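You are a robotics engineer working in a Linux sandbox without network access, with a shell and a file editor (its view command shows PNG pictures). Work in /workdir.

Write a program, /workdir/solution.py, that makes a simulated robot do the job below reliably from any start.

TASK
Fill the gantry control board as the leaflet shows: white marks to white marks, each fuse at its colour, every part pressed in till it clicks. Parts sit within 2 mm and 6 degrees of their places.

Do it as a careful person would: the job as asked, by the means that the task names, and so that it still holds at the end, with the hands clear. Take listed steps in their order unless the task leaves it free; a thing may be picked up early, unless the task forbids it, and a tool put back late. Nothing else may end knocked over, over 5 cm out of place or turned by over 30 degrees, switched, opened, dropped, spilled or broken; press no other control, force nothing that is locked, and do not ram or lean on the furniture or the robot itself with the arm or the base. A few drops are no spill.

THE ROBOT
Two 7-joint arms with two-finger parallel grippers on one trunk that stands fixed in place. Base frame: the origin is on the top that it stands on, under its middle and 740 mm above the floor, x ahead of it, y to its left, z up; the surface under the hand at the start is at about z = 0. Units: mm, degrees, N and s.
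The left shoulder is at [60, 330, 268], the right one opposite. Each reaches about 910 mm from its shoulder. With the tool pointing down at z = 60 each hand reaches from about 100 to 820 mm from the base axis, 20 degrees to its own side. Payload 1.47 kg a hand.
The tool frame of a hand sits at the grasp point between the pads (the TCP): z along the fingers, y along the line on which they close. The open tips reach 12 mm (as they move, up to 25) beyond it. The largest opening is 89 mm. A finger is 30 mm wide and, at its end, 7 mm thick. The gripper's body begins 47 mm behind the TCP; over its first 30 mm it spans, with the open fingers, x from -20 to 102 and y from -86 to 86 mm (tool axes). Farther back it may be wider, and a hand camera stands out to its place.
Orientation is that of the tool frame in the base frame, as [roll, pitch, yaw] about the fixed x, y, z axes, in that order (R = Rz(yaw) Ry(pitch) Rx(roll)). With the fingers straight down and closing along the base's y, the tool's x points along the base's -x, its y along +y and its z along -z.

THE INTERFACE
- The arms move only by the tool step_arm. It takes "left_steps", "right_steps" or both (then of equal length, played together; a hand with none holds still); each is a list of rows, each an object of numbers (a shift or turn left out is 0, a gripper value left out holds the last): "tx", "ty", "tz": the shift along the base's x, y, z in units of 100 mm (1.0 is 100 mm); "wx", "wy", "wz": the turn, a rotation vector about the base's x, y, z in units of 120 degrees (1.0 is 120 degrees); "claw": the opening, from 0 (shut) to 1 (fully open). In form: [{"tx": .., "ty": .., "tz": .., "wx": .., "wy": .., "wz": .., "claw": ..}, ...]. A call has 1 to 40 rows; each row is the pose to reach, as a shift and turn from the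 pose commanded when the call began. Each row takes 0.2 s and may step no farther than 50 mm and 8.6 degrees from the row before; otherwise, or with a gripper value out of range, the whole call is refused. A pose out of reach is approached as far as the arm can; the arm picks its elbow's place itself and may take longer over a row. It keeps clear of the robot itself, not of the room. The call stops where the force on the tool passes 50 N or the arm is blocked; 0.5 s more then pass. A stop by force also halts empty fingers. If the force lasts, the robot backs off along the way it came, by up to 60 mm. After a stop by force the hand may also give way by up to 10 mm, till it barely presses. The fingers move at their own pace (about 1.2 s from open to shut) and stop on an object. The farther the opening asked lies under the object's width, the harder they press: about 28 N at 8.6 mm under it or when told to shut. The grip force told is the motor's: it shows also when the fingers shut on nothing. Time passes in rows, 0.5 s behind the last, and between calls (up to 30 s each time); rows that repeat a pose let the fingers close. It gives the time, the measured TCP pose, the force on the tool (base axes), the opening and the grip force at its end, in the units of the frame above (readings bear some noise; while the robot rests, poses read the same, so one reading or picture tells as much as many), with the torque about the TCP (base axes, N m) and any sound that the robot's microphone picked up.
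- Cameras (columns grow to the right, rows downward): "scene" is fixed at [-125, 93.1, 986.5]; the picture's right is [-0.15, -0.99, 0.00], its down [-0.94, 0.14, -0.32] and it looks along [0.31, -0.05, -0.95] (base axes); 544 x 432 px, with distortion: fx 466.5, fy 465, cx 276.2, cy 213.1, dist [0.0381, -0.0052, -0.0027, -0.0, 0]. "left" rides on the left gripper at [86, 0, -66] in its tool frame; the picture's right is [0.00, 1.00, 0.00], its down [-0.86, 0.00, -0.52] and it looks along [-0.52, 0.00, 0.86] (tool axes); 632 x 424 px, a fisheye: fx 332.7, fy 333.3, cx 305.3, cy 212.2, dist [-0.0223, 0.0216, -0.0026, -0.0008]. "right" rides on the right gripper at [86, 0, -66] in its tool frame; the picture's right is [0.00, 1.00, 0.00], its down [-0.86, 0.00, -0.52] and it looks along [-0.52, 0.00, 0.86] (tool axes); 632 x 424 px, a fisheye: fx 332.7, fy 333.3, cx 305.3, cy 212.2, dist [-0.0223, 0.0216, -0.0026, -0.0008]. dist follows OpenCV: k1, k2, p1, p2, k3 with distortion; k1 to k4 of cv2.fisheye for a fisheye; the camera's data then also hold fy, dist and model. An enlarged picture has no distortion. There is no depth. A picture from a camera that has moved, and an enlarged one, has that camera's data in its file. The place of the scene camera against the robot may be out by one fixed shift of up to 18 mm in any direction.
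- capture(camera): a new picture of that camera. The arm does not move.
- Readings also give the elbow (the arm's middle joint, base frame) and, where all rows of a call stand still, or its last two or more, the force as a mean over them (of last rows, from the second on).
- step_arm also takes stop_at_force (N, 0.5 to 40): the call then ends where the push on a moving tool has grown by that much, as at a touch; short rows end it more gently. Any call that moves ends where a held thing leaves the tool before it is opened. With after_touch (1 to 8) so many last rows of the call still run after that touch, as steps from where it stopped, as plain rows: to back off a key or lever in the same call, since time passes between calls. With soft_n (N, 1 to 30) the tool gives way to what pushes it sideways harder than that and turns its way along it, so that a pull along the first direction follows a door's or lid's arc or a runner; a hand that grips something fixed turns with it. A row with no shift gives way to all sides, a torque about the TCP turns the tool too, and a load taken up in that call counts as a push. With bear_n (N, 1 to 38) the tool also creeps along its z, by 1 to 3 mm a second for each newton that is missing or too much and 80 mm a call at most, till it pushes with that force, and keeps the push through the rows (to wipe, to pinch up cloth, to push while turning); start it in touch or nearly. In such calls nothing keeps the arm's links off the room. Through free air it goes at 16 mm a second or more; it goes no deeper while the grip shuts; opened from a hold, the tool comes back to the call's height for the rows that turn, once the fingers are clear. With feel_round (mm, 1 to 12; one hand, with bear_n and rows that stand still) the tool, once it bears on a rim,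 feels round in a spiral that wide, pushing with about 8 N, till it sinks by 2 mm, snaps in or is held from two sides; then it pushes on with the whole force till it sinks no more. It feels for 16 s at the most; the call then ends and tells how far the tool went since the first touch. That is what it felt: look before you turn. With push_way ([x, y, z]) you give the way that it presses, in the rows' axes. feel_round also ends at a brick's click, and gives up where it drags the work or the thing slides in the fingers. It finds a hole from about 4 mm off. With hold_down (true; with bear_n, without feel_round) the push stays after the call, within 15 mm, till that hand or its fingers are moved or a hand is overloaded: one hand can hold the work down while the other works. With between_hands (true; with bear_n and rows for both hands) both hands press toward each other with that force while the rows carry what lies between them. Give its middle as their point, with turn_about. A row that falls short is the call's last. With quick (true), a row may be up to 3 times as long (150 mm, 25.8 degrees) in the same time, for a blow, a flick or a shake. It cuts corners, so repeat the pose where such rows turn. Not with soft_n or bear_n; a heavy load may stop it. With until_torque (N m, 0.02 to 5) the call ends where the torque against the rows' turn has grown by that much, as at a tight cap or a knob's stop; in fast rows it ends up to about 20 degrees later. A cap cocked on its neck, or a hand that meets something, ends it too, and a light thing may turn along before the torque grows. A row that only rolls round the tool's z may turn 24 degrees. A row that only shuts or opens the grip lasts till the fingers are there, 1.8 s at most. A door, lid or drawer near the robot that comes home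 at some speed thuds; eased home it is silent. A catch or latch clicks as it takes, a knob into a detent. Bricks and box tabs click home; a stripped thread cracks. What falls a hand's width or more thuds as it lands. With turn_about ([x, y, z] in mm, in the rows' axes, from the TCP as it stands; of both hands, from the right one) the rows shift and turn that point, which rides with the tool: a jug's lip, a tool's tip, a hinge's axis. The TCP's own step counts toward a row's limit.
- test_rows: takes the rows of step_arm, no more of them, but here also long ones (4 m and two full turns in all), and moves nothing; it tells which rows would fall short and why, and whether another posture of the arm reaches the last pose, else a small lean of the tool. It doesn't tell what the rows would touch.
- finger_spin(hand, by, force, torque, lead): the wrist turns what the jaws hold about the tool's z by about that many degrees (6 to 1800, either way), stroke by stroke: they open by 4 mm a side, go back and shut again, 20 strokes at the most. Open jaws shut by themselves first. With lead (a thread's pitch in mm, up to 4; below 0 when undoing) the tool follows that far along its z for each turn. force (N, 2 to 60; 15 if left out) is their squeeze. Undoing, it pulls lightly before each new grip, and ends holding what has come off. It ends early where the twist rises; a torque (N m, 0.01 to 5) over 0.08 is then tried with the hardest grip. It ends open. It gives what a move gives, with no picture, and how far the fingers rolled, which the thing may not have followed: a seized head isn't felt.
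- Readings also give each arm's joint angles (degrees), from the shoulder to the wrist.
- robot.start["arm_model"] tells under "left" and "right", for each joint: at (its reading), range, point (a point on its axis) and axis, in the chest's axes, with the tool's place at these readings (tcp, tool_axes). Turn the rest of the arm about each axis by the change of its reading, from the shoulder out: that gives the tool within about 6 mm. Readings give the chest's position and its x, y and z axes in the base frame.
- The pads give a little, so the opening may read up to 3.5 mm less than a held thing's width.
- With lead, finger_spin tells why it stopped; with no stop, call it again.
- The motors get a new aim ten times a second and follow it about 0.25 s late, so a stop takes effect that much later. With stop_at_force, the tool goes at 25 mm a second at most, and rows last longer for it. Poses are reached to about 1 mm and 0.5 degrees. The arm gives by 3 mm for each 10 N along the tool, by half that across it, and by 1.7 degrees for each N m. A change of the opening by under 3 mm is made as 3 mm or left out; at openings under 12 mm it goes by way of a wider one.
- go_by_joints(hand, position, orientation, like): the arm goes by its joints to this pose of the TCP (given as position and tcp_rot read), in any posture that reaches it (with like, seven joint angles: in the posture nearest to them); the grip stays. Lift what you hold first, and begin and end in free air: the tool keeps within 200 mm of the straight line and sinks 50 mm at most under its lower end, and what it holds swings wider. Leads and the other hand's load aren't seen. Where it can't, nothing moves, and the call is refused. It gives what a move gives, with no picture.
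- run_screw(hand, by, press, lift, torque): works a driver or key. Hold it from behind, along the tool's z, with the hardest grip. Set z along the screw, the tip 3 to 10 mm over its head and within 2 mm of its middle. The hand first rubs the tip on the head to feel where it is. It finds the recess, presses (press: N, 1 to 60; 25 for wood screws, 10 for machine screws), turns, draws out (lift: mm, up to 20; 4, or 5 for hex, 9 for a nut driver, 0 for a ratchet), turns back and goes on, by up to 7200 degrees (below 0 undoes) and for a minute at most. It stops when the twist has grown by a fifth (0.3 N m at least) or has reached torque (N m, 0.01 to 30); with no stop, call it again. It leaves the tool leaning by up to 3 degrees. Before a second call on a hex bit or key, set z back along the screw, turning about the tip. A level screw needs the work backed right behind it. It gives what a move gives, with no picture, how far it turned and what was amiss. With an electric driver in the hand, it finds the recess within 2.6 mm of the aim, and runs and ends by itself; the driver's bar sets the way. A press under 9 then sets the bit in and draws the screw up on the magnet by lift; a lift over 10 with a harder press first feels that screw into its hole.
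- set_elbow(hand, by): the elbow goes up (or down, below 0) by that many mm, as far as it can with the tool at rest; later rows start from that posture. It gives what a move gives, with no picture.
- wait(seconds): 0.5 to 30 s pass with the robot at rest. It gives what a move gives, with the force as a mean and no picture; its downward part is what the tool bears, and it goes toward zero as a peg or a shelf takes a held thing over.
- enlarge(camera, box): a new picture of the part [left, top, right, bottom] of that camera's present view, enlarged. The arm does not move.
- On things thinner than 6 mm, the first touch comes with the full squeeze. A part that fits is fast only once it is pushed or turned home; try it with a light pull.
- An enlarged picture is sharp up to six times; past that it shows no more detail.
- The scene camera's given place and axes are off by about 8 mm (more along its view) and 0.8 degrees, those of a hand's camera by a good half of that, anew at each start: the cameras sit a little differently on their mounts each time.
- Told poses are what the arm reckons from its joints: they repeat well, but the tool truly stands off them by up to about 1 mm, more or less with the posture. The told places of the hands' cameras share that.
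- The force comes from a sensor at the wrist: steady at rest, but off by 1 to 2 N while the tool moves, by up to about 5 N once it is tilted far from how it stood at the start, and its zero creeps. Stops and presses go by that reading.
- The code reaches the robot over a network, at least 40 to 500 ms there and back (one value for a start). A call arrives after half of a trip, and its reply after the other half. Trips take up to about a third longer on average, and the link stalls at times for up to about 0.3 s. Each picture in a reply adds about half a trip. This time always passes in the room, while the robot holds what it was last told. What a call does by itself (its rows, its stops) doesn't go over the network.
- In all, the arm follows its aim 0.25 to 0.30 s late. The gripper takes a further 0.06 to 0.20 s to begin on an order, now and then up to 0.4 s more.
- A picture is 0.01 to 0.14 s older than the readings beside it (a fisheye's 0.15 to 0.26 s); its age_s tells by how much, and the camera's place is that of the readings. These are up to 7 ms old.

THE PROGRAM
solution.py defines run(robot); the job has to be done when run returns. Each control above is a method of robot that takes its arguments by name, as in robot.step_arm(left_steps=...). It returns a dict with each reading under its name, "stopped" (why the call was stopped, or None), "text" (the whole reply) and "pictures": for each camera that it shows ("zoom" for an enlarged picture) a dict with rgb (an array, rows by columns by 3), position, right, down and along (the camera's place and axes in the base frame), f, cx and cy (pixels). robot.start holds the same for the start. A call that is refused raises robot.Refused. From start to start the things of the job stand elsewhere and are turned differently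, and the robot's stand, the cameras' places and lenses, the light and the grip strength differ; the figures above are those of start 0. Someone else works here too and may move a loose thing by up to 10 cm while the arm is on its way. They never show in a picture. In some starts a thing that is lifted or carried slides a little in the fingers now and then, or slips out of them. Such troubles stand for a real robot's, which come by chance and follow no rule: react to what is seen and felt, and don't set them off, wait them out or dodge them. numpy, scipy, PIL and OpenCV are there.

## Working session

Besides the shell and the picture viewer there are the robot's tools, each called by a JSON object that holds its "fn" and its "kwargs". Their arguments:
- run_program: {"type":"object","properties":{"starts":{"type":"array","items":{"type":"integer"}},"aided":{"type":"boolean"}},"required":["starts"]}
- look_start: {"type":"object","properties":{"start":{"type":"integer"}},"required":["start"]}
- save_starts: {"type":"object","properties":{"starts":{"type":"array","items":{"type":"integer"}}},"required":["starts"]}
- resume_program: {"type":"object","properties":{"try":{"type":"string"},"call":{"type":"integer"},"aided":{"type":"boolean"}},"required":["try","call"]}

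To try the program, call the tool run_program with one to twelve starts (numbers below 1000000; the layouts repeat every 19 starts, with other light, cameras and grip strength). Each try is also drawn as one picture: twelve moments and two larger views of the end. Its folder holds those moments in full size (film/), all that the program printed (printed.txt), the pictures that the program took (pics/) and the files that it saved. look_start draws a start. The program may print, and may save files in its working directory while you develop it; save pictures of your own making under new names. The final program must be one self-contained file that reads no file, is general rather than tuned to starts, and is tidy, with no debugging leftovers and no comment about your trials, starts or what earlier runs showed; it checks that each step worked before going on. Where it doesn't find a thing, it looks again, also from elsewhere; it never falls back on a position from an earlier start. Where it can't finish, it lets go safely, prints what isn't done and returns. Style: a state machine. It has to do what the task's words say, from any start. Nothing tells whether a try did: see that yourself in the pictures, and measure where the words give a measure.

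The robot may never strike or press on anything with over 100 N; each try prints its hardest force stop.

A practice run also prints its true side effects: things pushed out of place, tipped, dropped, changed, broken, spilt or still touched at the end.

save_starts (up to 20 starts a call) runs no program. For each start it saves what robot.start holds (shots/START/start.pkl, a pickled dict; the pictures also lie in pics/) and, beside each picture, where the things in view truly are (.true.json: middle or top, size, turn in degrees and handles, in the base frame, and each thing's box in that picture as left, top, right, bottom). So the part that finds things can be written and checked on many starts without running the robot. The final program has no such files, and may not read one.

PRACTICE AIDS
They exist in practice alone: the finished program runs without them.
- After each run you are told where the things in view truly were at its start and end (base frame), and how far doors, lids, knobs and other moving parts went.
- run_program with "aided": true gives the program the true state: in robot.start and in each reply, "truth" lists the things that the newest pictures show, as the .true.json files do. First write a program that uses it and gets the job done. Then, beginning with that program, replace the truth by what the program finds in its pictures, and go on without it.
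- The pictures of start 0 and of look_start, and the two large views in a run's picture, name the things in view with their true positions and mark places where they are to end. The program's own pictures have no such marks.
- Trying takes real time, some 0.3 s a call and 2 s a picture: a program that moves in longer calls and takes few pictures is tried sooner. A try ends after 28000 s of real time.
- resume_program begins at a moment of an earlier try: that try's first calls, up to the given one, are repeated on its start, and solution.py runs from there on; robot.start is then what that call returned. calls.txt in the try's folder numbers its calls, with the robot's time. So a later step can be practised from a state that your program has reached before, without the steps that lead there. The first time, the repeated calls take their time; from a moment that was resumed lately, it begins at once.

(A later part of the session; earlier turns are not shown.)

{"fn": "run_program", "kwargs": {"starts": [500001,73310,918273,240517,661204,35822,407779,129456,850033,314159,271828,999331]}}

```text
start 500001: the program ran to its end; ended at 1080 s after 713 calls; force stops 0; side effects: none; picture: runs/059_start500001/film.png
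truly, at the start (base frame, mm): purple stepper driver middle [383.0, 435.0, 12.0], turned 6.0 degrees; green terminal block middle [479.0, 147.0, 12.0], turned 111.0 degrees; purple stepper driver middle [349.0, 328.0, 12.0], turned 52.0 degrees; green terminal block middle [263.0, -175.0, 12.0], turned -77.0 degrees; purple stepper driver middle [176.0, 75.0, 12.0], turned -64.0 degrees; green terminal block middle [142.0, -57.0, 12.0], turned 7.0 degrees; red fuse middle [273.0, 56.0, 15.0], turned 23.0 degrees; blue fuse middle [276.0, -107.0, 3.0], turned -175.0 degrees; yellow fuse middle [188.0, 26.0, 3.0], turned -66.0 degrees; black relay middle [165.0, 190.0, 18.0], turned -44.0 degrees; black relay middle [286.0, 374.0, 18.0], turned -9.0 degrees; blue processor module middle [227.0, 193.0, 10.0], turned 118.0 degrees; brown capacitor middle [418.0, -182.0, 9.0], turned -5.0 degrees; pink parts holder middle [385.0, -95.0, 8.0], turned -90.0 degrees; control board leaflet middle [629.0, 58.0, 133.0], turned -89.0 degrees; white puzzle piece middle [430.0, -268.0, 16.0], turned 96.0 degrees
truly, at the end (base frame, mm): purple stepper driver middle [351.0, 225.0, 26.0], turned -90.0 degrees; green terminal block middle [401.0, 225.0, 26.0], turned -90.0 degrees; purple stepper driver middle [351.0, 177.0, 26.0], turned -90.0 degrees; green terminal block middle [401.0, 129.0, 26.0], turned -90.0 degrees; purple stepper driver middle [351.0, 129.0, 26.0], turned -90.0 degrees; green terminal block middle [401.0, 177.0, 27.0], turned -89.0 degrees; red fuse middle [295.0, 126.0, 24.0], turned -90.0 degrees; blue fuse middle [295.0, 96.0, 24.0], turned -90.0 degrees; yellow fuse middle [295.0, 66.0, 24.0], turned -90.0 degrees; black relay middle [297.0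, 228.0, 32.0], turned -90.0 degrees; black relay middle [297.0, 176.0, 32.0], turned -90.0 degrees; blue processor module middle [367.0, 42.0, 24.0], turned -90.0 degrees; brown capacitor middle [377.0, 86.0, 34.0], turned -90.0 degrees; pink puzzle piece middle [390.0, -375.0, 16.0], turned 176.0 degrees; wooden puzzle frame middle [365.0, -540.0, 9.0], turned -90.0 degrees; red puzzle piece middle [280.0, -380.0, 16.0], turned 10.0 degrees
PROCESSOR: the right hand was stopped (right hand): the held thing left the tool; the commanded pose is now the measured one.
MOTOR X: the left hand was stopped (left hand): the held thing left the tool; the commanded pose is now the measured one.
All parts are seated.

start 73310: the program ran to its end; ended at 1039 s after 718 calls; force stops 0; side effects: none; picture: runs/059_start73310/film.png
truly, at the start (base frame, mm): purple stepper driver middle [334.0, 371.0, 12.0], turned 17.0 degrees; green terminal block middle [560.0, -120.0, 12.0], turned -26.0 degrees; purple stepper driver middle [183.0, 269.0, 12.0], turned -90.0 degrees; green terminal block middle [240.0, 47.0, 12.0], turned -63.0 degrees; purple stepper driver middle [245.0, 354.0, 12.0], turned 112.0 degrees; green terminal block middle [466.0, 145.0, 12.0], turned 179.0 degrees; red fuse middle [401.0, 76.0, 15.0], turned 108.0 degrees; blue fuse middle [338.0, 61.0, 8.0], turned 90.0 degrees; yellow fuse middle [461.0, 87.0, 3.0], turned 17.0 degrees; black relay middle [319.0, 431.0, 18.0], turned 30.0 degrees; black relay middle [150.0, 402.0, 18.0], turned -94.0 degrees; blue processor module middle [434.0, 384.0, 10.0], turned -53.0 degrees; brown capacitor middle [202.0, -56.0, 9.0], turned 170.0 degrees; pink parts holder middle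 [385.0, -45.0, 8.0], turned -90.0 degrees; control board leaflet middle [607.0, 129.0, 133.0], turned -89.0 degrees; dark output flange middle [352.0, 700.0, 26.0], turned -80.0 degrees
truly, at the end (base frame, mm): purple stepper driver middle [351.0, 275.0, 26.0], turned -90.0 degrees; green terminal block middle [401.0, 179.0, 26.0], turned -90.0 degrees; purple stepper driver middle [351.0, 179.0, 26.0], turned -89.0 degrees; green terminal block middle [401.0, 275.0, 26.0], turned -90.0 degrees; purple stepper driver middle [351.0, 227.0, 26.0], turned -90.0 degrees; green terminal block middle [401.0, 227.0, 26.0], turned -90.0 degrees; red fuse middle [295.0, 176.0, 24.0], turned 90.0 degrees; blue fuse middle [295.0, 146.0, 24.0], turned 90.0 degrees; yellow fuse middle [295.0, 116.0, 24.0], turned -90.0 degrees; black relay middle [297.0, 226.0, 32.0], turned -90.0 degrees; black relay middle [297.0, 279.0, 33.0], turned -90.0 degrees; blue processor module middle [367.0, 92.0, 24.0], turned -90.0 degrees; brown capacitor middle [377.0, 136.0, 34.0], turned -90.0 degrees; wooden puzzle frame middle [365.0, -490.0, 9.0], turned -90.0 degrees; pink puzzle piece middle [390.0, -325.0, 16.0], turned 176.0 degrees; red puzzle piece middle [280.0, -330.0, 16.0], turned 10.0 degrees
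MOTOR Y: the terminal block has shifted in the left hand.
20 A: the right hand was stopped in row 6 (right hand): the held thing left the tool; the commanded pose is now the measured one.
All parts are seated.

start 918273: the program ran to its end; ended at 1279 s after 738 calls; force stops 0; side effects: none; picture: runs/059_start918273/film.png
truly, at the start (base frame, mm): purple stepper driver middle [442.0, 289.0, 12.0], turned -100.0 degrees; green terminal block middle [391.0, 22.0, 12.0], turned -139.0 degrees; purple stepper driver middle [124.0, 221.0, 12.0], turned 46.0 degrees; green terminal block middle [372.0, -113.0, 7.0], turned -177.0 degrees; purple stepper driver middle [183.0, 56.0, 12.0], turned -152.0 degrees; green terminal block middle [382.0, -160.0, 12.0], turned 168.0 degrees; red fuse middle [244.0, 48.0, 15.0], turned 84.0 degrees; blue fuse middle [434.0, -15.0, 3.0], turned -148.0 degrees; yellow fuse middle [237.0, -132.0, 10.0], turned 159.0 degrees; black relay middle [370.0, 276.0, 18.0], turned -155.0 degrees; black relay middle [184.0, 131.0, 18.0], turned 30.0 degrees; blue processor module middle [28.0, 139.0, 10.0], turned 153.0 degrees; brown capacitor middle [406.0, -267.0, 9.0], turned -91.0 degrees; control board leaflet middle [579.0, 35.0, 133.0], turned -90.0 degrees; pink parts holder middle [215.0, -232.0, 8.0], turned -64.0 degrees; dark output flange middle [302.0, 550.0, 26.0], turned -80.0 degrees
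truly, at the end (base frame, mm): purple stepper driver middle [301.0, 77.0, 26.0], turned -90.0 degrees; green terminal block middle [351.0, 125.0, 26.0], turned -90.0 degrees; purple stepper driver middle [301.0, 125.0, 26.0], turned -91.0 degrees; green terminal block middle [351.0, 29.0, 27.0], turned -90.0 degrees; purple stepper driver middle [301.0, 29.0, 26.0], turned -90.0 degrees; green terminal block middle [351.0, 77.0, 26.0], turned -90.0 degrees; red fuse middle [245.0, 26.0, 24.0], turned -90.0 degrees; blue fuse middle [245.0, -4.0, 24.0], turned -90.0 degrees; yellow fuse middle [245.0, -34.0, 24.0], turned 90.0 degrees; black relay middle [247.0, 76.0, 32.0], turned -90.0 degrees; black relay middle [247.0, 128.0, 32.0], turned -90.0 degrees; blue processor module middle [317.0, -58.0, 24.0], turned -90.0 degrees; brown capacitor middle [327.0, -14.0, 34.0], turned -90.0 degrees; pink puzzle piece middle [340.0, -475.0, 16.0], turned 176.0 degrees; dark output flange middle [302.0, 550.0, 26.0], turned -80.0 degrees; white puzzle piece middle [380.0, -368.0, 16.0], turned 96.0 degrees
All parts are seated.

start 240517: the program ran to its end; ended at 1079 s after 747 calls; force stops 0; side effects: none; picture: runs/059_start240517/film.png
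truly, at the start (base frame, mm): purple stepper driver middle [374.0, 273.0, 12.0], turned -66.0 degrees; green terminal block middle [170.0, -125.0, 12.0], turned -2.0 degrees; purple stepper driver middle [394.0, 204.0, 12.0], turned -146.0 degrees; green terminal block middle [440.0, -168.0, 12.0], turned -65.0 degrees; purple stepper driver middle [420.0, -102.0, 12.0], turned 179.0 degrees; green terminal block middle [181.0, -62.0, 7.0], turned 78.0 degrees; red fuse middle [246.0, -121.0, 3.0], turned 126.0 degrees; blue fuse middle [178.0, -307.0, 3.0], turned -52.0 degrees; yellow fuse middle [160.0, -170.0, 3.0], turned -160.0 degrees; black relay middle [127.0, 92.0, 18.0], turned 164.0 degrees; black relay middle [237.0, 321.0, 18.0], turned 163.0 degrees; blue processor module middle [441.0, 43.0, 10.0], turned -45.0 degrees; brown capacitor middle [402.0, -298.0, 9.0], turned 85.0 degrees; control board leaflet middle [582.0, 28.0, 133.0], turned -90.0 degrees; pink parts holder middle [335.0, -195.0, 8.0], turned -90.0 degrees; white puzzle piece middle [380.0, -368.0, 16.0], turned 96.0 degrees
truly, at the end (base frame, mm): purple stepper driver middle [301.0, 77.0, 26.0], turned -90.0 degrees; green terminal block middle [351.0, 29.0, 26.0], turned -90.0 degrees; purple stepper driver middle [301.0, 125.0, 26.0], turned -90.0 degrees; green terminal block middle [351.0, 77.0, 26.0], turned -90.0 degrees; purple stepper driver middle [301.0, 29.0, 26.0], turned -90.0 degrees; green terminal block middle [351.0, 125.0, 26.0], turned -90.0 degrees; red fuse middle [245.0, 26.0, 24.0], turned -90.0 degrees; blue fuse middle [245.0, -4.0, 24.0], turned -90.0 degrees; yellow fuse middle [245.0, -34.0, 24.0], turned -90.0 degrees; black relay middle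 [247.0, 76.0, 32.0], turned -90.0 degrees; black relay middle [247.0, 128.0, 32.0], turned -90.0 degrees; blue processor module middle [317.0, -58.0, 24.0], turned -90.0 degrees; brown capacitor middle [327.0, -14.0, 34.0], turned -90.0 degrees; pink puzzle piece middle [340.0, -475.0, 16.0], turned 176.0 degrees; dark output flange middle [302.0, 550.0, 26.0], turned -80.0 degrees; white puzzle piece middle [380.0, -368.0, 16.0], turned 96.0 degrees
DRIVER Z: the right hand was stopped (right hand): the held thing left the tool; the commanded pose is now the measured one.
10 A: the right hand was stopped in row 6 (right hand): the held thing left the tool; the commanded pose is now the measured one.
All parts are seated.

start 661204: the program ran to its end; ended at 969 s after 639 calls; force stops 0; side effects: none; picture: runs/059_start661204/film.png
truly, at the start (base frame, mm): purple stepper driver middle [368.0, 275.0, 12.0], turned -123.0 degrees; green terminal block middle [449.0, -266.0, 12.0], turned 97.0 degrees; purple stepper driver middle [424.0, 258.0, 12.0], turned 77.0 degrees; green terminal block middle [403.0, -23.0, 7.0], turned 89.0 degrees; purple stepper driver middle [167.0, 234.0, 12.0], turned 119.0 degrees; green terminal block middle [426.0, -159.0, 12.0], turned -113.0 degrees; red fuse middle [132.0, 13.0, 3.0], turned 177.0 degrees; blue fuse middle [246.0, -140.0, 3.0], turned 121.0 degrees; yellow fuse middle [153.0, -71.0, 3.0], turned -120.0 degrees; black relay middle [301.0, 215.0, 18.0], turned 177.0 degrees; black relay middle [239.0, 209.0, 18.0], turned -5.0 degrees; blue processor module middle [483.0, 329.0, 10.0], turned 140.0 degrees; brown capacitor middle [438.0, -80.0, 9.0], turned 39.0 degrees; dark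 output flange middle [302.0, 550.0, 26.0], turned -80.0 degrees; control board leaflet middle [577.0, 33.0, 133.0], turned -90.0 degrees; pink parts holder middle [335.0, -195.0, 8.0], turned -90.0 degrees
truly, at the end (base frame, mm): purple stepper driver middle [301.0, 125.0, 26.0], turned -90.0 degrees; green terminal block middle [351.0, 77.0, 26.0], turned -90.0 degrees; purple stepper driver middle [301.0, 77.0, 26.0], turned -90.0 degrees; green terminal block middle [351.0, 125.0, 26.0], turned -90.0 degrees; purple stepper driver middle [301.0, 29.0, 26.0], turned -90.0 degrees; green terminal block middle [351.0, 29.0, 26.0], turned -90.0 degrees; red fuse middle [245.0, 26.0, 24.0], turned -90.0 degrees; blue fuse middle [245.0, -4.0, 24.0], turned -90.0 degrees; yellow fuse middle [245.0, -34.0, 24.0], turned -90.0 degrees; black relay middle [247.0, 128.0, 32.0], turned -90.0 degrees; black relay middle [247.0, 76.0, 32.0], turned -90.0 degrees; blue processor module middle [317.0, -58.0, 25.0], turned -90.0 degrees; brown capacitor middle [327.0, -14.0, 34.0], turned -90.0 degrees; pink puzzle piece middle [340.0, -475.0, 16.0], turned 176.0 degrees; dark output flange middle [302.0, 550.0, 26.0], turned -80.0 degrees; white puzzle piece middle [380.0, -368.0, 16.0], turned 96.0 degrees
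All parts are seated.

start 35822: the program ran to its end; ended at 1079 s after 648 calls; force stops 0; side effects: none; picture: runs/059_start35822/film.png
truly, at the start (base frame, mm): purple stepper driver middle [276.0, 221.0, 12.0], turned -140.0 degrees; green terminal block middle [291.0, -161.0, 12.0], turned 135.0 degrees; purple stepper driver middle [470.0, 6.0, 12.0], turned -80.0 degrees; green terminal block middle [236.0, -298.0, 12.0], turned -48.0 degrees; purple stepper driver middle [206.0, 307.0, 12.0], turned -68.0 degrees; green terminal block middle [475.0, -43.0, 12.0], turned 38.0 degrees; red fuse middle [511.0, -202.0, 3.0], turned -121.0 degrees; blue fuse middle [449.0, -230.0, 3.0], turned 100.0 degrees; yellow fuse middle [307.0, -258.0, 3.0], turned 178.0 degrees; black relay middle [360.0, 256.0, 18.0], turned 98.0 degrees; black relay middle [221.0, 237.0, 18.0], turned -107.0 degrees; blue processor module middle [337.0, 363.0, 10.0], turned -145.0 degrees; brown capacitor middle [218.0, -111.0, 9.0], turned 179.0 degrees; pink parts holder middle [385.0, -195.0, 8.0], turned -90.0 degrees; white puzzle piece middle [430.0, -368.0, 16.0], turned 96.0 degrees; green puzzle piece middle [295.0, -368.0, 16.0], turned -8.0 degrees
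truly, at the end (base frame, mm): purple stepper driver middle [351.0, 29.0, 26.0], turned -90.0 degrees; green terminal block middle [401.0, 125.0, 26.0], turned -90.0 degrees; purple stepper driver middle [351.0, 125.0, 26.0], turned -90.0 degrees; green terminal block middle [401.0, 29.0, 27.0], turned -89.0 degrees; purple stepper driver middle [351.0, 77.0, 26.0], turned -90.0 degrees; green terminal block middle [401.0, 77.0, 26.0], turned -90.0 degrees; red fuse middle [295.0, 26.0, 24.0], turned -90.0 degrees; blue fuse middle [295.0, -4.0, 24.0], turned -90.0 degrees; yellow fuse middle [295.0, -34.0, 24.0], turned -90.0 degrees; black relay middle [297.0, 128.0, 32.0], turned -90.0 degrees; black relay middle [297.0, 76.0, 32.0], turned -90.0 degrees; blue processor module middle [367.0, -58.0, 24.0], turned -90.0 degrees; brown capacitor middle [377.0, -14.0, 34.0], turned -90.0 degrees; dark output flange middle [352.0, 550.0, 26.0], turned -80.0 degrees; pink puzzle piece middle [390.0, -475.0, 16.0], turned 176.0 degrees; red puzzle piece middle [280.0, -480.0, 16.0], turned 10.0 degrees
All parts are seated.

start 407779: the program ran to its end; ended at 986 s after 654 calls; force stops 0; side effects: none; picture: runs/059_start407779/film.png
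truly, at the start (base frame, mm): purple stepper driver middle [490.0, 310.0, 12.0], turned -59.0 degrees; green terminal block middle [263.0, 43.0, 7.0], turned -7.0 degrees; purple stepper driver middle [179.0, 215.0, 12.0], turned 16.0 degrees; green terminal block middle [504.0, 262.0, 12.0], turned 79.0 degrees; purple stepper driver middle [144.0, 394.0, 12.0], turned 19.0 degrees; green terminal block middle [273.0, -142.0, 12.0], turned 102.0 degrees; red fuse middle [219.0, 42.0, 3.0], turned 139.0 degrees; blue fuse middle [294.0, -18.0, 3.0], turned 7.0 degrees; yellow fuse middle [201.0, -121.0, 3.0], turned -80.0 degrees; black relay middle [327.0, 357.0, 18.0], turned 24.0 degrees; black relay middle [325.0, 470.0, 18.0], turned 13.0 degrees; blue processor module middle [224.0, 374.0, 10.0], turned 157.0 degrees; brown capacitor middle [256.0, -31.0, 9.0], turned -1.0 degrees; pink parts holder middle [385.0, -45.0, 8.0], turned -90.0 degrees; control board leaflet middle [630.0, 215.0, 133.0], turned -91.0 degrees; white puzzle piece middle [430.0, -218.0, 16.0], turned 96.0 degrees
truly, at the end (base frame, mm): purple stepper driver middle [351.0, 227.0, 26.0], turned -90.0 degrees; green terminal block middle [401.0, 275.0, 26.0], turned -90.0 degrees; purple stepper driver middle [351.0, 275.0, 26.0], turned -90.0 degrees; green terminal block middle [401.0, 227.0, 26.0], turned -90.0 degrees; purple stepper driver middle [351.0, 178.0, 27.0], turned -91.0 degrees; green terminal block middle [401.0, 179.0, 26.0], turned -90.0 degrees; red fuse middle [295.0, 176.0, 24.0], turned 90.0 degrees; blue fuse middle [295.0, 146.0, 24.0], turned 90.0 degrees; yellow fuse middle [295.0, 116.0, 24.0], turned -90.0 degrees; black relay middle [297.0, 226.0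, 32.0], turned -90.0 degrees; black relay middle [297.0, 278.0, 32.0], turned -90.0 degrees; blue processor module middle [367.0, 92.0, 24.0], turned -90.0 degrees; brown capacitor middle [377.0, 136.0, 34.0], turned -90.0 degrees; wooden puzzle frame middle [365.0, -490.0, 9.0], turned -90.0 degrees; pink puzzle piece middle [390.0, -325.0, 16.0], turned 176.0 degrees; red puzzle piece middle [280.0, -330.0, 16.0], turned 10.0 degrees
MOTOR Z: the left hand was stopped (left hand): the held thing left the tool; the commanded pose is now the measured one.
All parts are seated.

start 129456: the program ran to its end; ended at 1313 s after 714 calls; force stops 0; side effects: none; picture: runs/059_start129456/film.png
truly, at the start (base frame, mm): purple stepper driver middle [327.0, 309.0, 12.0], turned 8.0 degrees; green terminal block middle [84.0, -26.0, 12.0], turned -132.0 degrees; purple stepper driver middle [393.0, 114.0, 12.0], turned 21.0 degrees; green terminal block middle [413.0, -264.0, 12.0], turned -66.0 degrees; purple stepper driver middle [403.0, -93.0, 12.0], turned 169.0 degrees; green terminal block middle [265.0, -179.0, 7.0], turned -77.0 degrees; red fuse middle [243.0, -75.0, 15.0], turned 65.0 degrees; blue fuse middle [155.0, -174.0, 3.0], turned -57.0 degrees; yellow fuse middle [227.0, -146.0, 3.0], turned -110.0 degrees; black relay middle [417.0, 238.0, 18.0], turned -179.0 degrees; black relay middle [172.0, 221.0, 18.0], turned -2.0 degrees; blue processor module middle [282.0, 271.0, 10.0], turned -168.0 degrees; brown capacitor middle [202.0, -239.0, 9.0], turned -26.0 degrees; control board leaflet middle [564.0, 40.0, 133.0], turned -90.0 degrees; pink parts holder middle [335.0, -195.0, 8.0], turned -90.0 degrees; white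 puzzle piece middle [380.0, -368.0, 16.0], turned 96.0 degrees
truly, at the end (base frame, mm): purple stepper driver middle [301.0, 77.0, 26.0], turned -90.0 degrees; green terminal block middle [351.0, 125.0, 26.0], turned -90.0 degrees; purple stepper driver middle [301.0, 125.0, 26.0], turned -90.0 degrees; green terminal block middle [351.0, 77.0, 26.0], turned -90.0 degrees; purple stepper driver middle [301.0, 29.0, 26.0], turned -90.0 degrees; green terminal block middle [351.0, 29.0, 26.0], turned -90.0 degrees; red fuse middle [245.0, 26.0, 24.0], turned -90.0 degrees; blue fuse middle [245.0, -4.0, 24.0], turned -90.0 degrees; yellow fuse middle [245.0, -34.0, 24.0], turned -90.0 degrees; black relay middle [247.0, 76.0, 32.0], turned -90.0 degrees; black relay middle [247.0, 128.0, 32.0], turned -90.0 degrees; blue processor module middle [317.0, -58.0, 24.0], turned -90.0 degrees; brown capacitor middle [327.0, -14.0, 34.0], turned -90.0 degrees; pink puzzle piece middle [340.0, -475.0, 16.0], turned 176.0 degrees; dark output flange middle [302.0, 550.0, 26.0], turned -80.0 degrees; white puzzle piece middle [380.0, -368.0, 16.0], turned 96.0 degrees
All parts are seated.

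start 850033: the program ran to its end; ended at 1124 s after 606 calls; force stops 0; side effects: none; picture: runs/059_start850033/film.png
truly, at the start (base frame, mm): purple stepper driver middle [354.0, 202.0, 12.0], turned -26.0 degrees; green terminal block middle [474.0, -51.0, 12.0], turned -173.0 degrees; purple stepper driver middle [503.0, 283.0, 12.0], turned -67.0 degrees; green terminal block middle [491.0, -273.0, 12.0], turned 93.0 degrees; purple stepper driver middle [247.0, -29.0, 12.0], turned -146.0 degrees; green terminal block middle [396.0, -304.0, 12.0], turned 160.0 degrees; red fuse middle [480.0, -141.0, 3.0], turned -176.0 degrees; blue fuse middle [545.0, -214.0, 3.0], turned 23.0 degrees; yellow fuse middle [375.0, -194.0, 19.0], turned -88.0 degrees; black relay middle [179.0, 64.0, 18.0], turned 93.0 degrees; black relay middle [113.0, 258.0, 18.0], turned -75.0 degrees; blue processor module middle [223.0, 299.0, 10.0], turned 61.0 degrees; brown capacitor middle [233.0, 1.0, 9.0], turned 60.0 degrees; white puzzle piece middle [430.0, -368.0, 16.0], turned 96.0 degrees; control board leaflet middle [619.0, 42.0, 133.0], turned -91.0 degrees; pink parts holder middle [399.0, -185.0, 8.0], turned -88.0 degrees
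truly, at the end (base frame, mm): purple stepper driver middle [351.0, 125.0, 26.0], turned -90.0 degrees; green terminal block middle [401.0, 125.0, 26.0], turned -90.0 degrees; purple stepper driver middle [351.0, 77.0, 26.0], turned -91.0 degrees; green terminal block middle [401.0, 29.0, 26.0], turned -90.0 degrees; purple stepper driver middle [351.0, 29.0, 26.0], turned -90.0 degrees; green terminal block middle [401.0, 77.0, 26.0], turned -90.0 degrees; red fuse middle [295.0, 26.0, 24.0], turned 90.0 degrees; blue fuse middle [295.0, -4.0, 24.0], turned -90.0 degrees; yellow fuse middle [295.0, -34.0, 24.0], turned -90.0 degrees; black relay middle [297.0, 128.0, 32.0], turned -90.0 degrees; black relay middle [297.0, 76.0, 33.0], turned -90.0 degrees; blue processor module middle [367.0, -58.0, 25.0], turned -90.0 degrees; brown capacitor middle [377.0, -14.0, 34.0], turned -90.0 degrees; dark output flange middle [352.0, 550.0, 26.0], turned -80.0 degrees; pink puzzle piece middle [390.0, -475.0, 16.0], turned 176.0 degrees; red puzzle piece middle [280.0, -480.0, 16.0], turned 10.0 degrees
All parts are seated.

start 314159: the program ran to its end; ended at 962 s after 652 calls; force stops 0; side effects: none; picture: runs/059_start314159/film.png
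truly, at the start (base frame, mm): purple stepper driver middle [351.0, 304.0, 12.0], turned 60.0 degrees; green terminal block middle [102.0, -235.0, 12.0], turned -3.0 degrees; purple stepper driver middle [153.0, 86.0, 12.0], turned 9.0 degrees; green terminal block middle [203.0, -163.0, 12.0], turned -155.0 degrees; purple stepper driver middle [186.0, 209.0, 12.0], turned 81.0 degrees; green terminal block middle [432.0, -121.0, 12.0], turned -145.0 degrees; red fuse middle [212.0, -224.0, 3.0], turned -110.0 degrees; blue fuse middle [138.0, -130.0, 3.0], turned -20.0 degrees; yellow fuse middle [257.0, -310.0, 3.0], turned -146.0 degrees; black relay middle [426.0, 201.0, 18.0], turned 31.0 degrees; black relay middle [272.0, 268.0, 18.0], turned -168.0 degrees; blue processor module middle [90.0, 59.0, 10.0], turned -105.0 degrees; brown capacitor middle [414.0, -191.0, 9.0], turned 23.0 degrees; control board leaflet middle [562.0, 52.0, 133.0], turned -90.0 degrees; pink parts holder middle [335.0, -195.0, 8.0], turned -90.0 degrees; white puzzle piece middle [380.0, -368.0, 16.0], turned 96.0 degrees
truly, at the end (base frame, mm): purple stepper driver middle [301.0, 77.0, 26.0], turned -90.0 degrees; green terminal block middle [351.0, 77.0, 27.0], turned -89.0 degrees; purple stepper driver middle [301.0, 29.0, 26.0], turned -90.0 degrees; green terminal block middle [351.0, 125.0, 26.0], turned -90.0 degrees; purple stepper driver middle [301.0, 125.0, 26.0], turned -90.0 degrees; green terminal block middle [351.0, 29.0, 26.0], turned -91.0 degrees; red fuse middle [245.0, 26.0, 24.0], turned -90.0 degrees; blue fuse middle [245.0, -4.0, 24.0], turned -90.0 degrees; yellow fuse middle [245.0, -34.0, 24.0], turned -90.0 degrees; black relay middle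 [247.0, 76.0, 32.0], turned -90.0 degrees; black relay middle [247.0, 128.0, 32.0], turned -90.0 degrees; blue processor module middle [317.0, -58.0, 24.0], turned -90.0 degrees; brown capacitor middle [327.0, -14.0, 34.0], turned -90.0 degrees; pink puzzle piece middle [340.0, -475.0, 16.0], turned 176.0 degrees; dark output flange middle [302.0, 550.0, 26.0], turned -80.0 degrees; white puzzle piece middle [380.0, -368.0, 16.0], turned 96.0 degrees
MOTOR Z: the right hand was stopped (right hand): the held thing left the tool; the commanded pose is now the measured one.
All parts are seated.

start 271828: the program ran to its end; ended at 936 s after 606 calls; force stops 0; side effects: none; picture: runs/059_start271828/film.png
truly, at the start (base frame, mm): purple stepper driver middle [290.0, 300.0, 12.0], turned 122.0 degrees; green terminal block middle [385.0, -107.0, 12.0], turned -46.0 degrees; purple stepper driver middle [196.0, 135.0, 12.0], turned -40.0 degrees; green terminal block middle [489.0, -269.0, 12.0], turned -50.0 degrees; purple stepper driver middle [403.0, 250.0, 12.0], turned -115.0 degrees; green terminal block middle [459.0, -65.0, 12.0], turned -29.0 degrees; red fuse middle [300.0, -148.0, 3.0], turned 171.0 degrees; blue fuse middle [259.0, -240.0, 3.0], turned -24.0 degrees; yellow fuse middle [386.0, -298.0, 3.0], turned -99.0 degrees; black relay middle [171.0, 83.0, 18.0], turned -145.0 degrees; black relay middle [420.0, 313.0, 18.0], turned 136.0 degrees; blue processor module middle [481.0, 34.0, 10.0], turned -132.0 degrees; brown capacitor middle [490.0, -221.0, 9.0], turned 141.0 degrees; control board leaflet middle [630.0, 51.0, 133.0], turned -91.0 degrees; pink parts holder middle [385.0, -195.0, 8.0], turned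 -90.0 degrees; green puzzle piece middle [295.0, -368.0, 16.0], turned -8.0 degrees
truly, at the end (base frame, mm): purple stepper driver middle [351.0, 125.0, 26.0], turned -90.0 degrees; green terminal block middle [401.0, 77.0, 26.0], turned -90.0 degrees; purple stepper driver middle [351.0, 77.0, 26.0], turned -90.0 degrees; green terminal block middle [401.0, 29.0, 26.0], turned -90.0 degrees; purple stepper driver middle [351.0, 29.0, 26.0], turned -90.0 degrees; green terminal block middle [401.0, 125.0, 27.0], turned -90.0 degrees; red fuse middle [295.0, 26.0, 24.0], turned 90.0 degrees; blue fuse middle [295.0, -4.0, 24.0], turned -90.0 degrees; yellow fuse middle [295.0, -34.0, 24.0], turned -90.0 degrees; black relay middle [297.0, 128.0, 32.0], turned -90.0 degrees; black relay middle [297.0, 76.0, 32.0], turned -90.0 degrees; blue processor module middle [367.0, -58.0, 24.0], turned -90.0 degrees; brown capacitor middle [377.0, -14.0, 34.0], turned -90.0 degrees; dark output flange middle [352.0, 550.0, 26.0], turned -80.0 degrees; pink puzzle piece middle [390.0, -475.0, 16.0], turned 176.0 degrees; red puzzle piece middle [280.0, -480.0, 16.0], turned 10.0 degrees
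RELAY A: the left hand was stopped (left hand): the held thing left the tool; the commanded pose is now the measured one.
All parts are seated.

start 999331: the program ran to its end; ended at 1028 s after 674 calls; force stops 0; side effects: none; picture: runs/059_start999331/film.png
truly, at the start (base frame, mm): purple stepper driver middle [276.0, 221.0, 12.0], turned -140.0 degrees; green terminal block middle [291.0, -161.0, 12.0], turned 135.0 degrees; purple stepper driver middle [470.0, 6.0, 12.0], turned -80.0 degrees; green terminal block middle [236.0, -298.0, 12.0], turned -48.0 degrees; purple stepper driver middle [206.0, 307.0, 12.0], turned -68.0 degrees; green terminal block middle [475.0, -43.0, 12.0], turned 38.0 degrees; red fuse middle [511.0, -202.0, 3.0], turned -121.0 degrees; blue fuse middle [449.0, -230.0, 3.0], turned 100.0 degrees; yellow fuse middle [307.0, -258.0, 3.0], turned 178.0 degrees; black relay middle [360.0, 256.0, 18.0], turned 98.0 degrees; black relay middle [221.0, 237.0, 18.0], turned -107.0 degrees; blue processor module middle [337.0, 363.0, 10.0], turned -145.0 degrees; brown capacitor middle [218.0, -111.0, 9.0], turned 179.0 degrees; control board leaflet middle [621.0, 48.0, 133.0], turned -91.0 degrees; pink parts holder middle [385.0, -195.0, 8.0], turned -90.0 degrees; green puzzle piece middle [295.0, -368.0, 16.0], turned -8.0 degrees
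truly, at the end (base frame, mm): purple stepper driver middle [351.0, 29.0, 26.0], turned -90.0 degrees; green terminal block middle [401.0, 77.0, 26.0], turned -90.0 degrees; purple stepper driver middle [351.0, 125.0, 26.0], turned -90.0 degrees; green terminal block middle [401.0, 29.0, 26.0], turned -90.0 degrees; purple stepper driver middle [351.0, 77.0, 26.0], turned -90.0 degrees; green terminal block middle [401.0, 125.0, 26.0], turned -90.0 degrees; red fuse middle [295.0, 26.0, 24.0], turned -90.0 degrees; blue fuse middle [295.0, -4.0, 24.0], turned -90.0 degrees; yellow fuse middle [295.0, -34.0, 24.0], turned -90.0 degrees; black relay middle [297.0, 128.0, 32.0], turned -90.0 degrees; black relay middle [297.0, 76.0, 32.0], turned -90.0 degrees; blue processor module middle [367.0, -58.0, 24.0], turned -90.0 degrees; brown capacitor middle [377.0, -14.0, 34.0], turned -90.0 degrees; dark output flange middle [352.0, 550.0, 26.0], turned -80.0 degrees; pink puzzle piece middle [390.0, -475.0, 16.0], turned 176.0 degrees; red puzzle piece middle [280.0, -480.0, 16.0], turned 10.0 degrees
All parts are seated.
```

```bash
cd /workdir; cmp solution.py /tmp/solution_057.py && cmp solution.py runs/059_start999331/solution.py && echo "same file"; F="runs/057_*/printed.txt runs/058_*/printed.txt runs/059_*/printed.txt"; echo tries $(ls $F | wc -l) seated $(grep -l "All parts are seated" $F | wc -l) drops $(cat $F | grep -c "left the tool") in $(grep -l "left the tool" $F | wc -l) shifts $(cat $F | grep -c "has shifted") passed $(cat $F | grep -c "passed over"); cat $F | grep -v "left the tool\|has shifted\|All parts are seated"
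```

```text
same file
tries 36 seated 36 drops 17 in 13 shifts 4 passed 0
```

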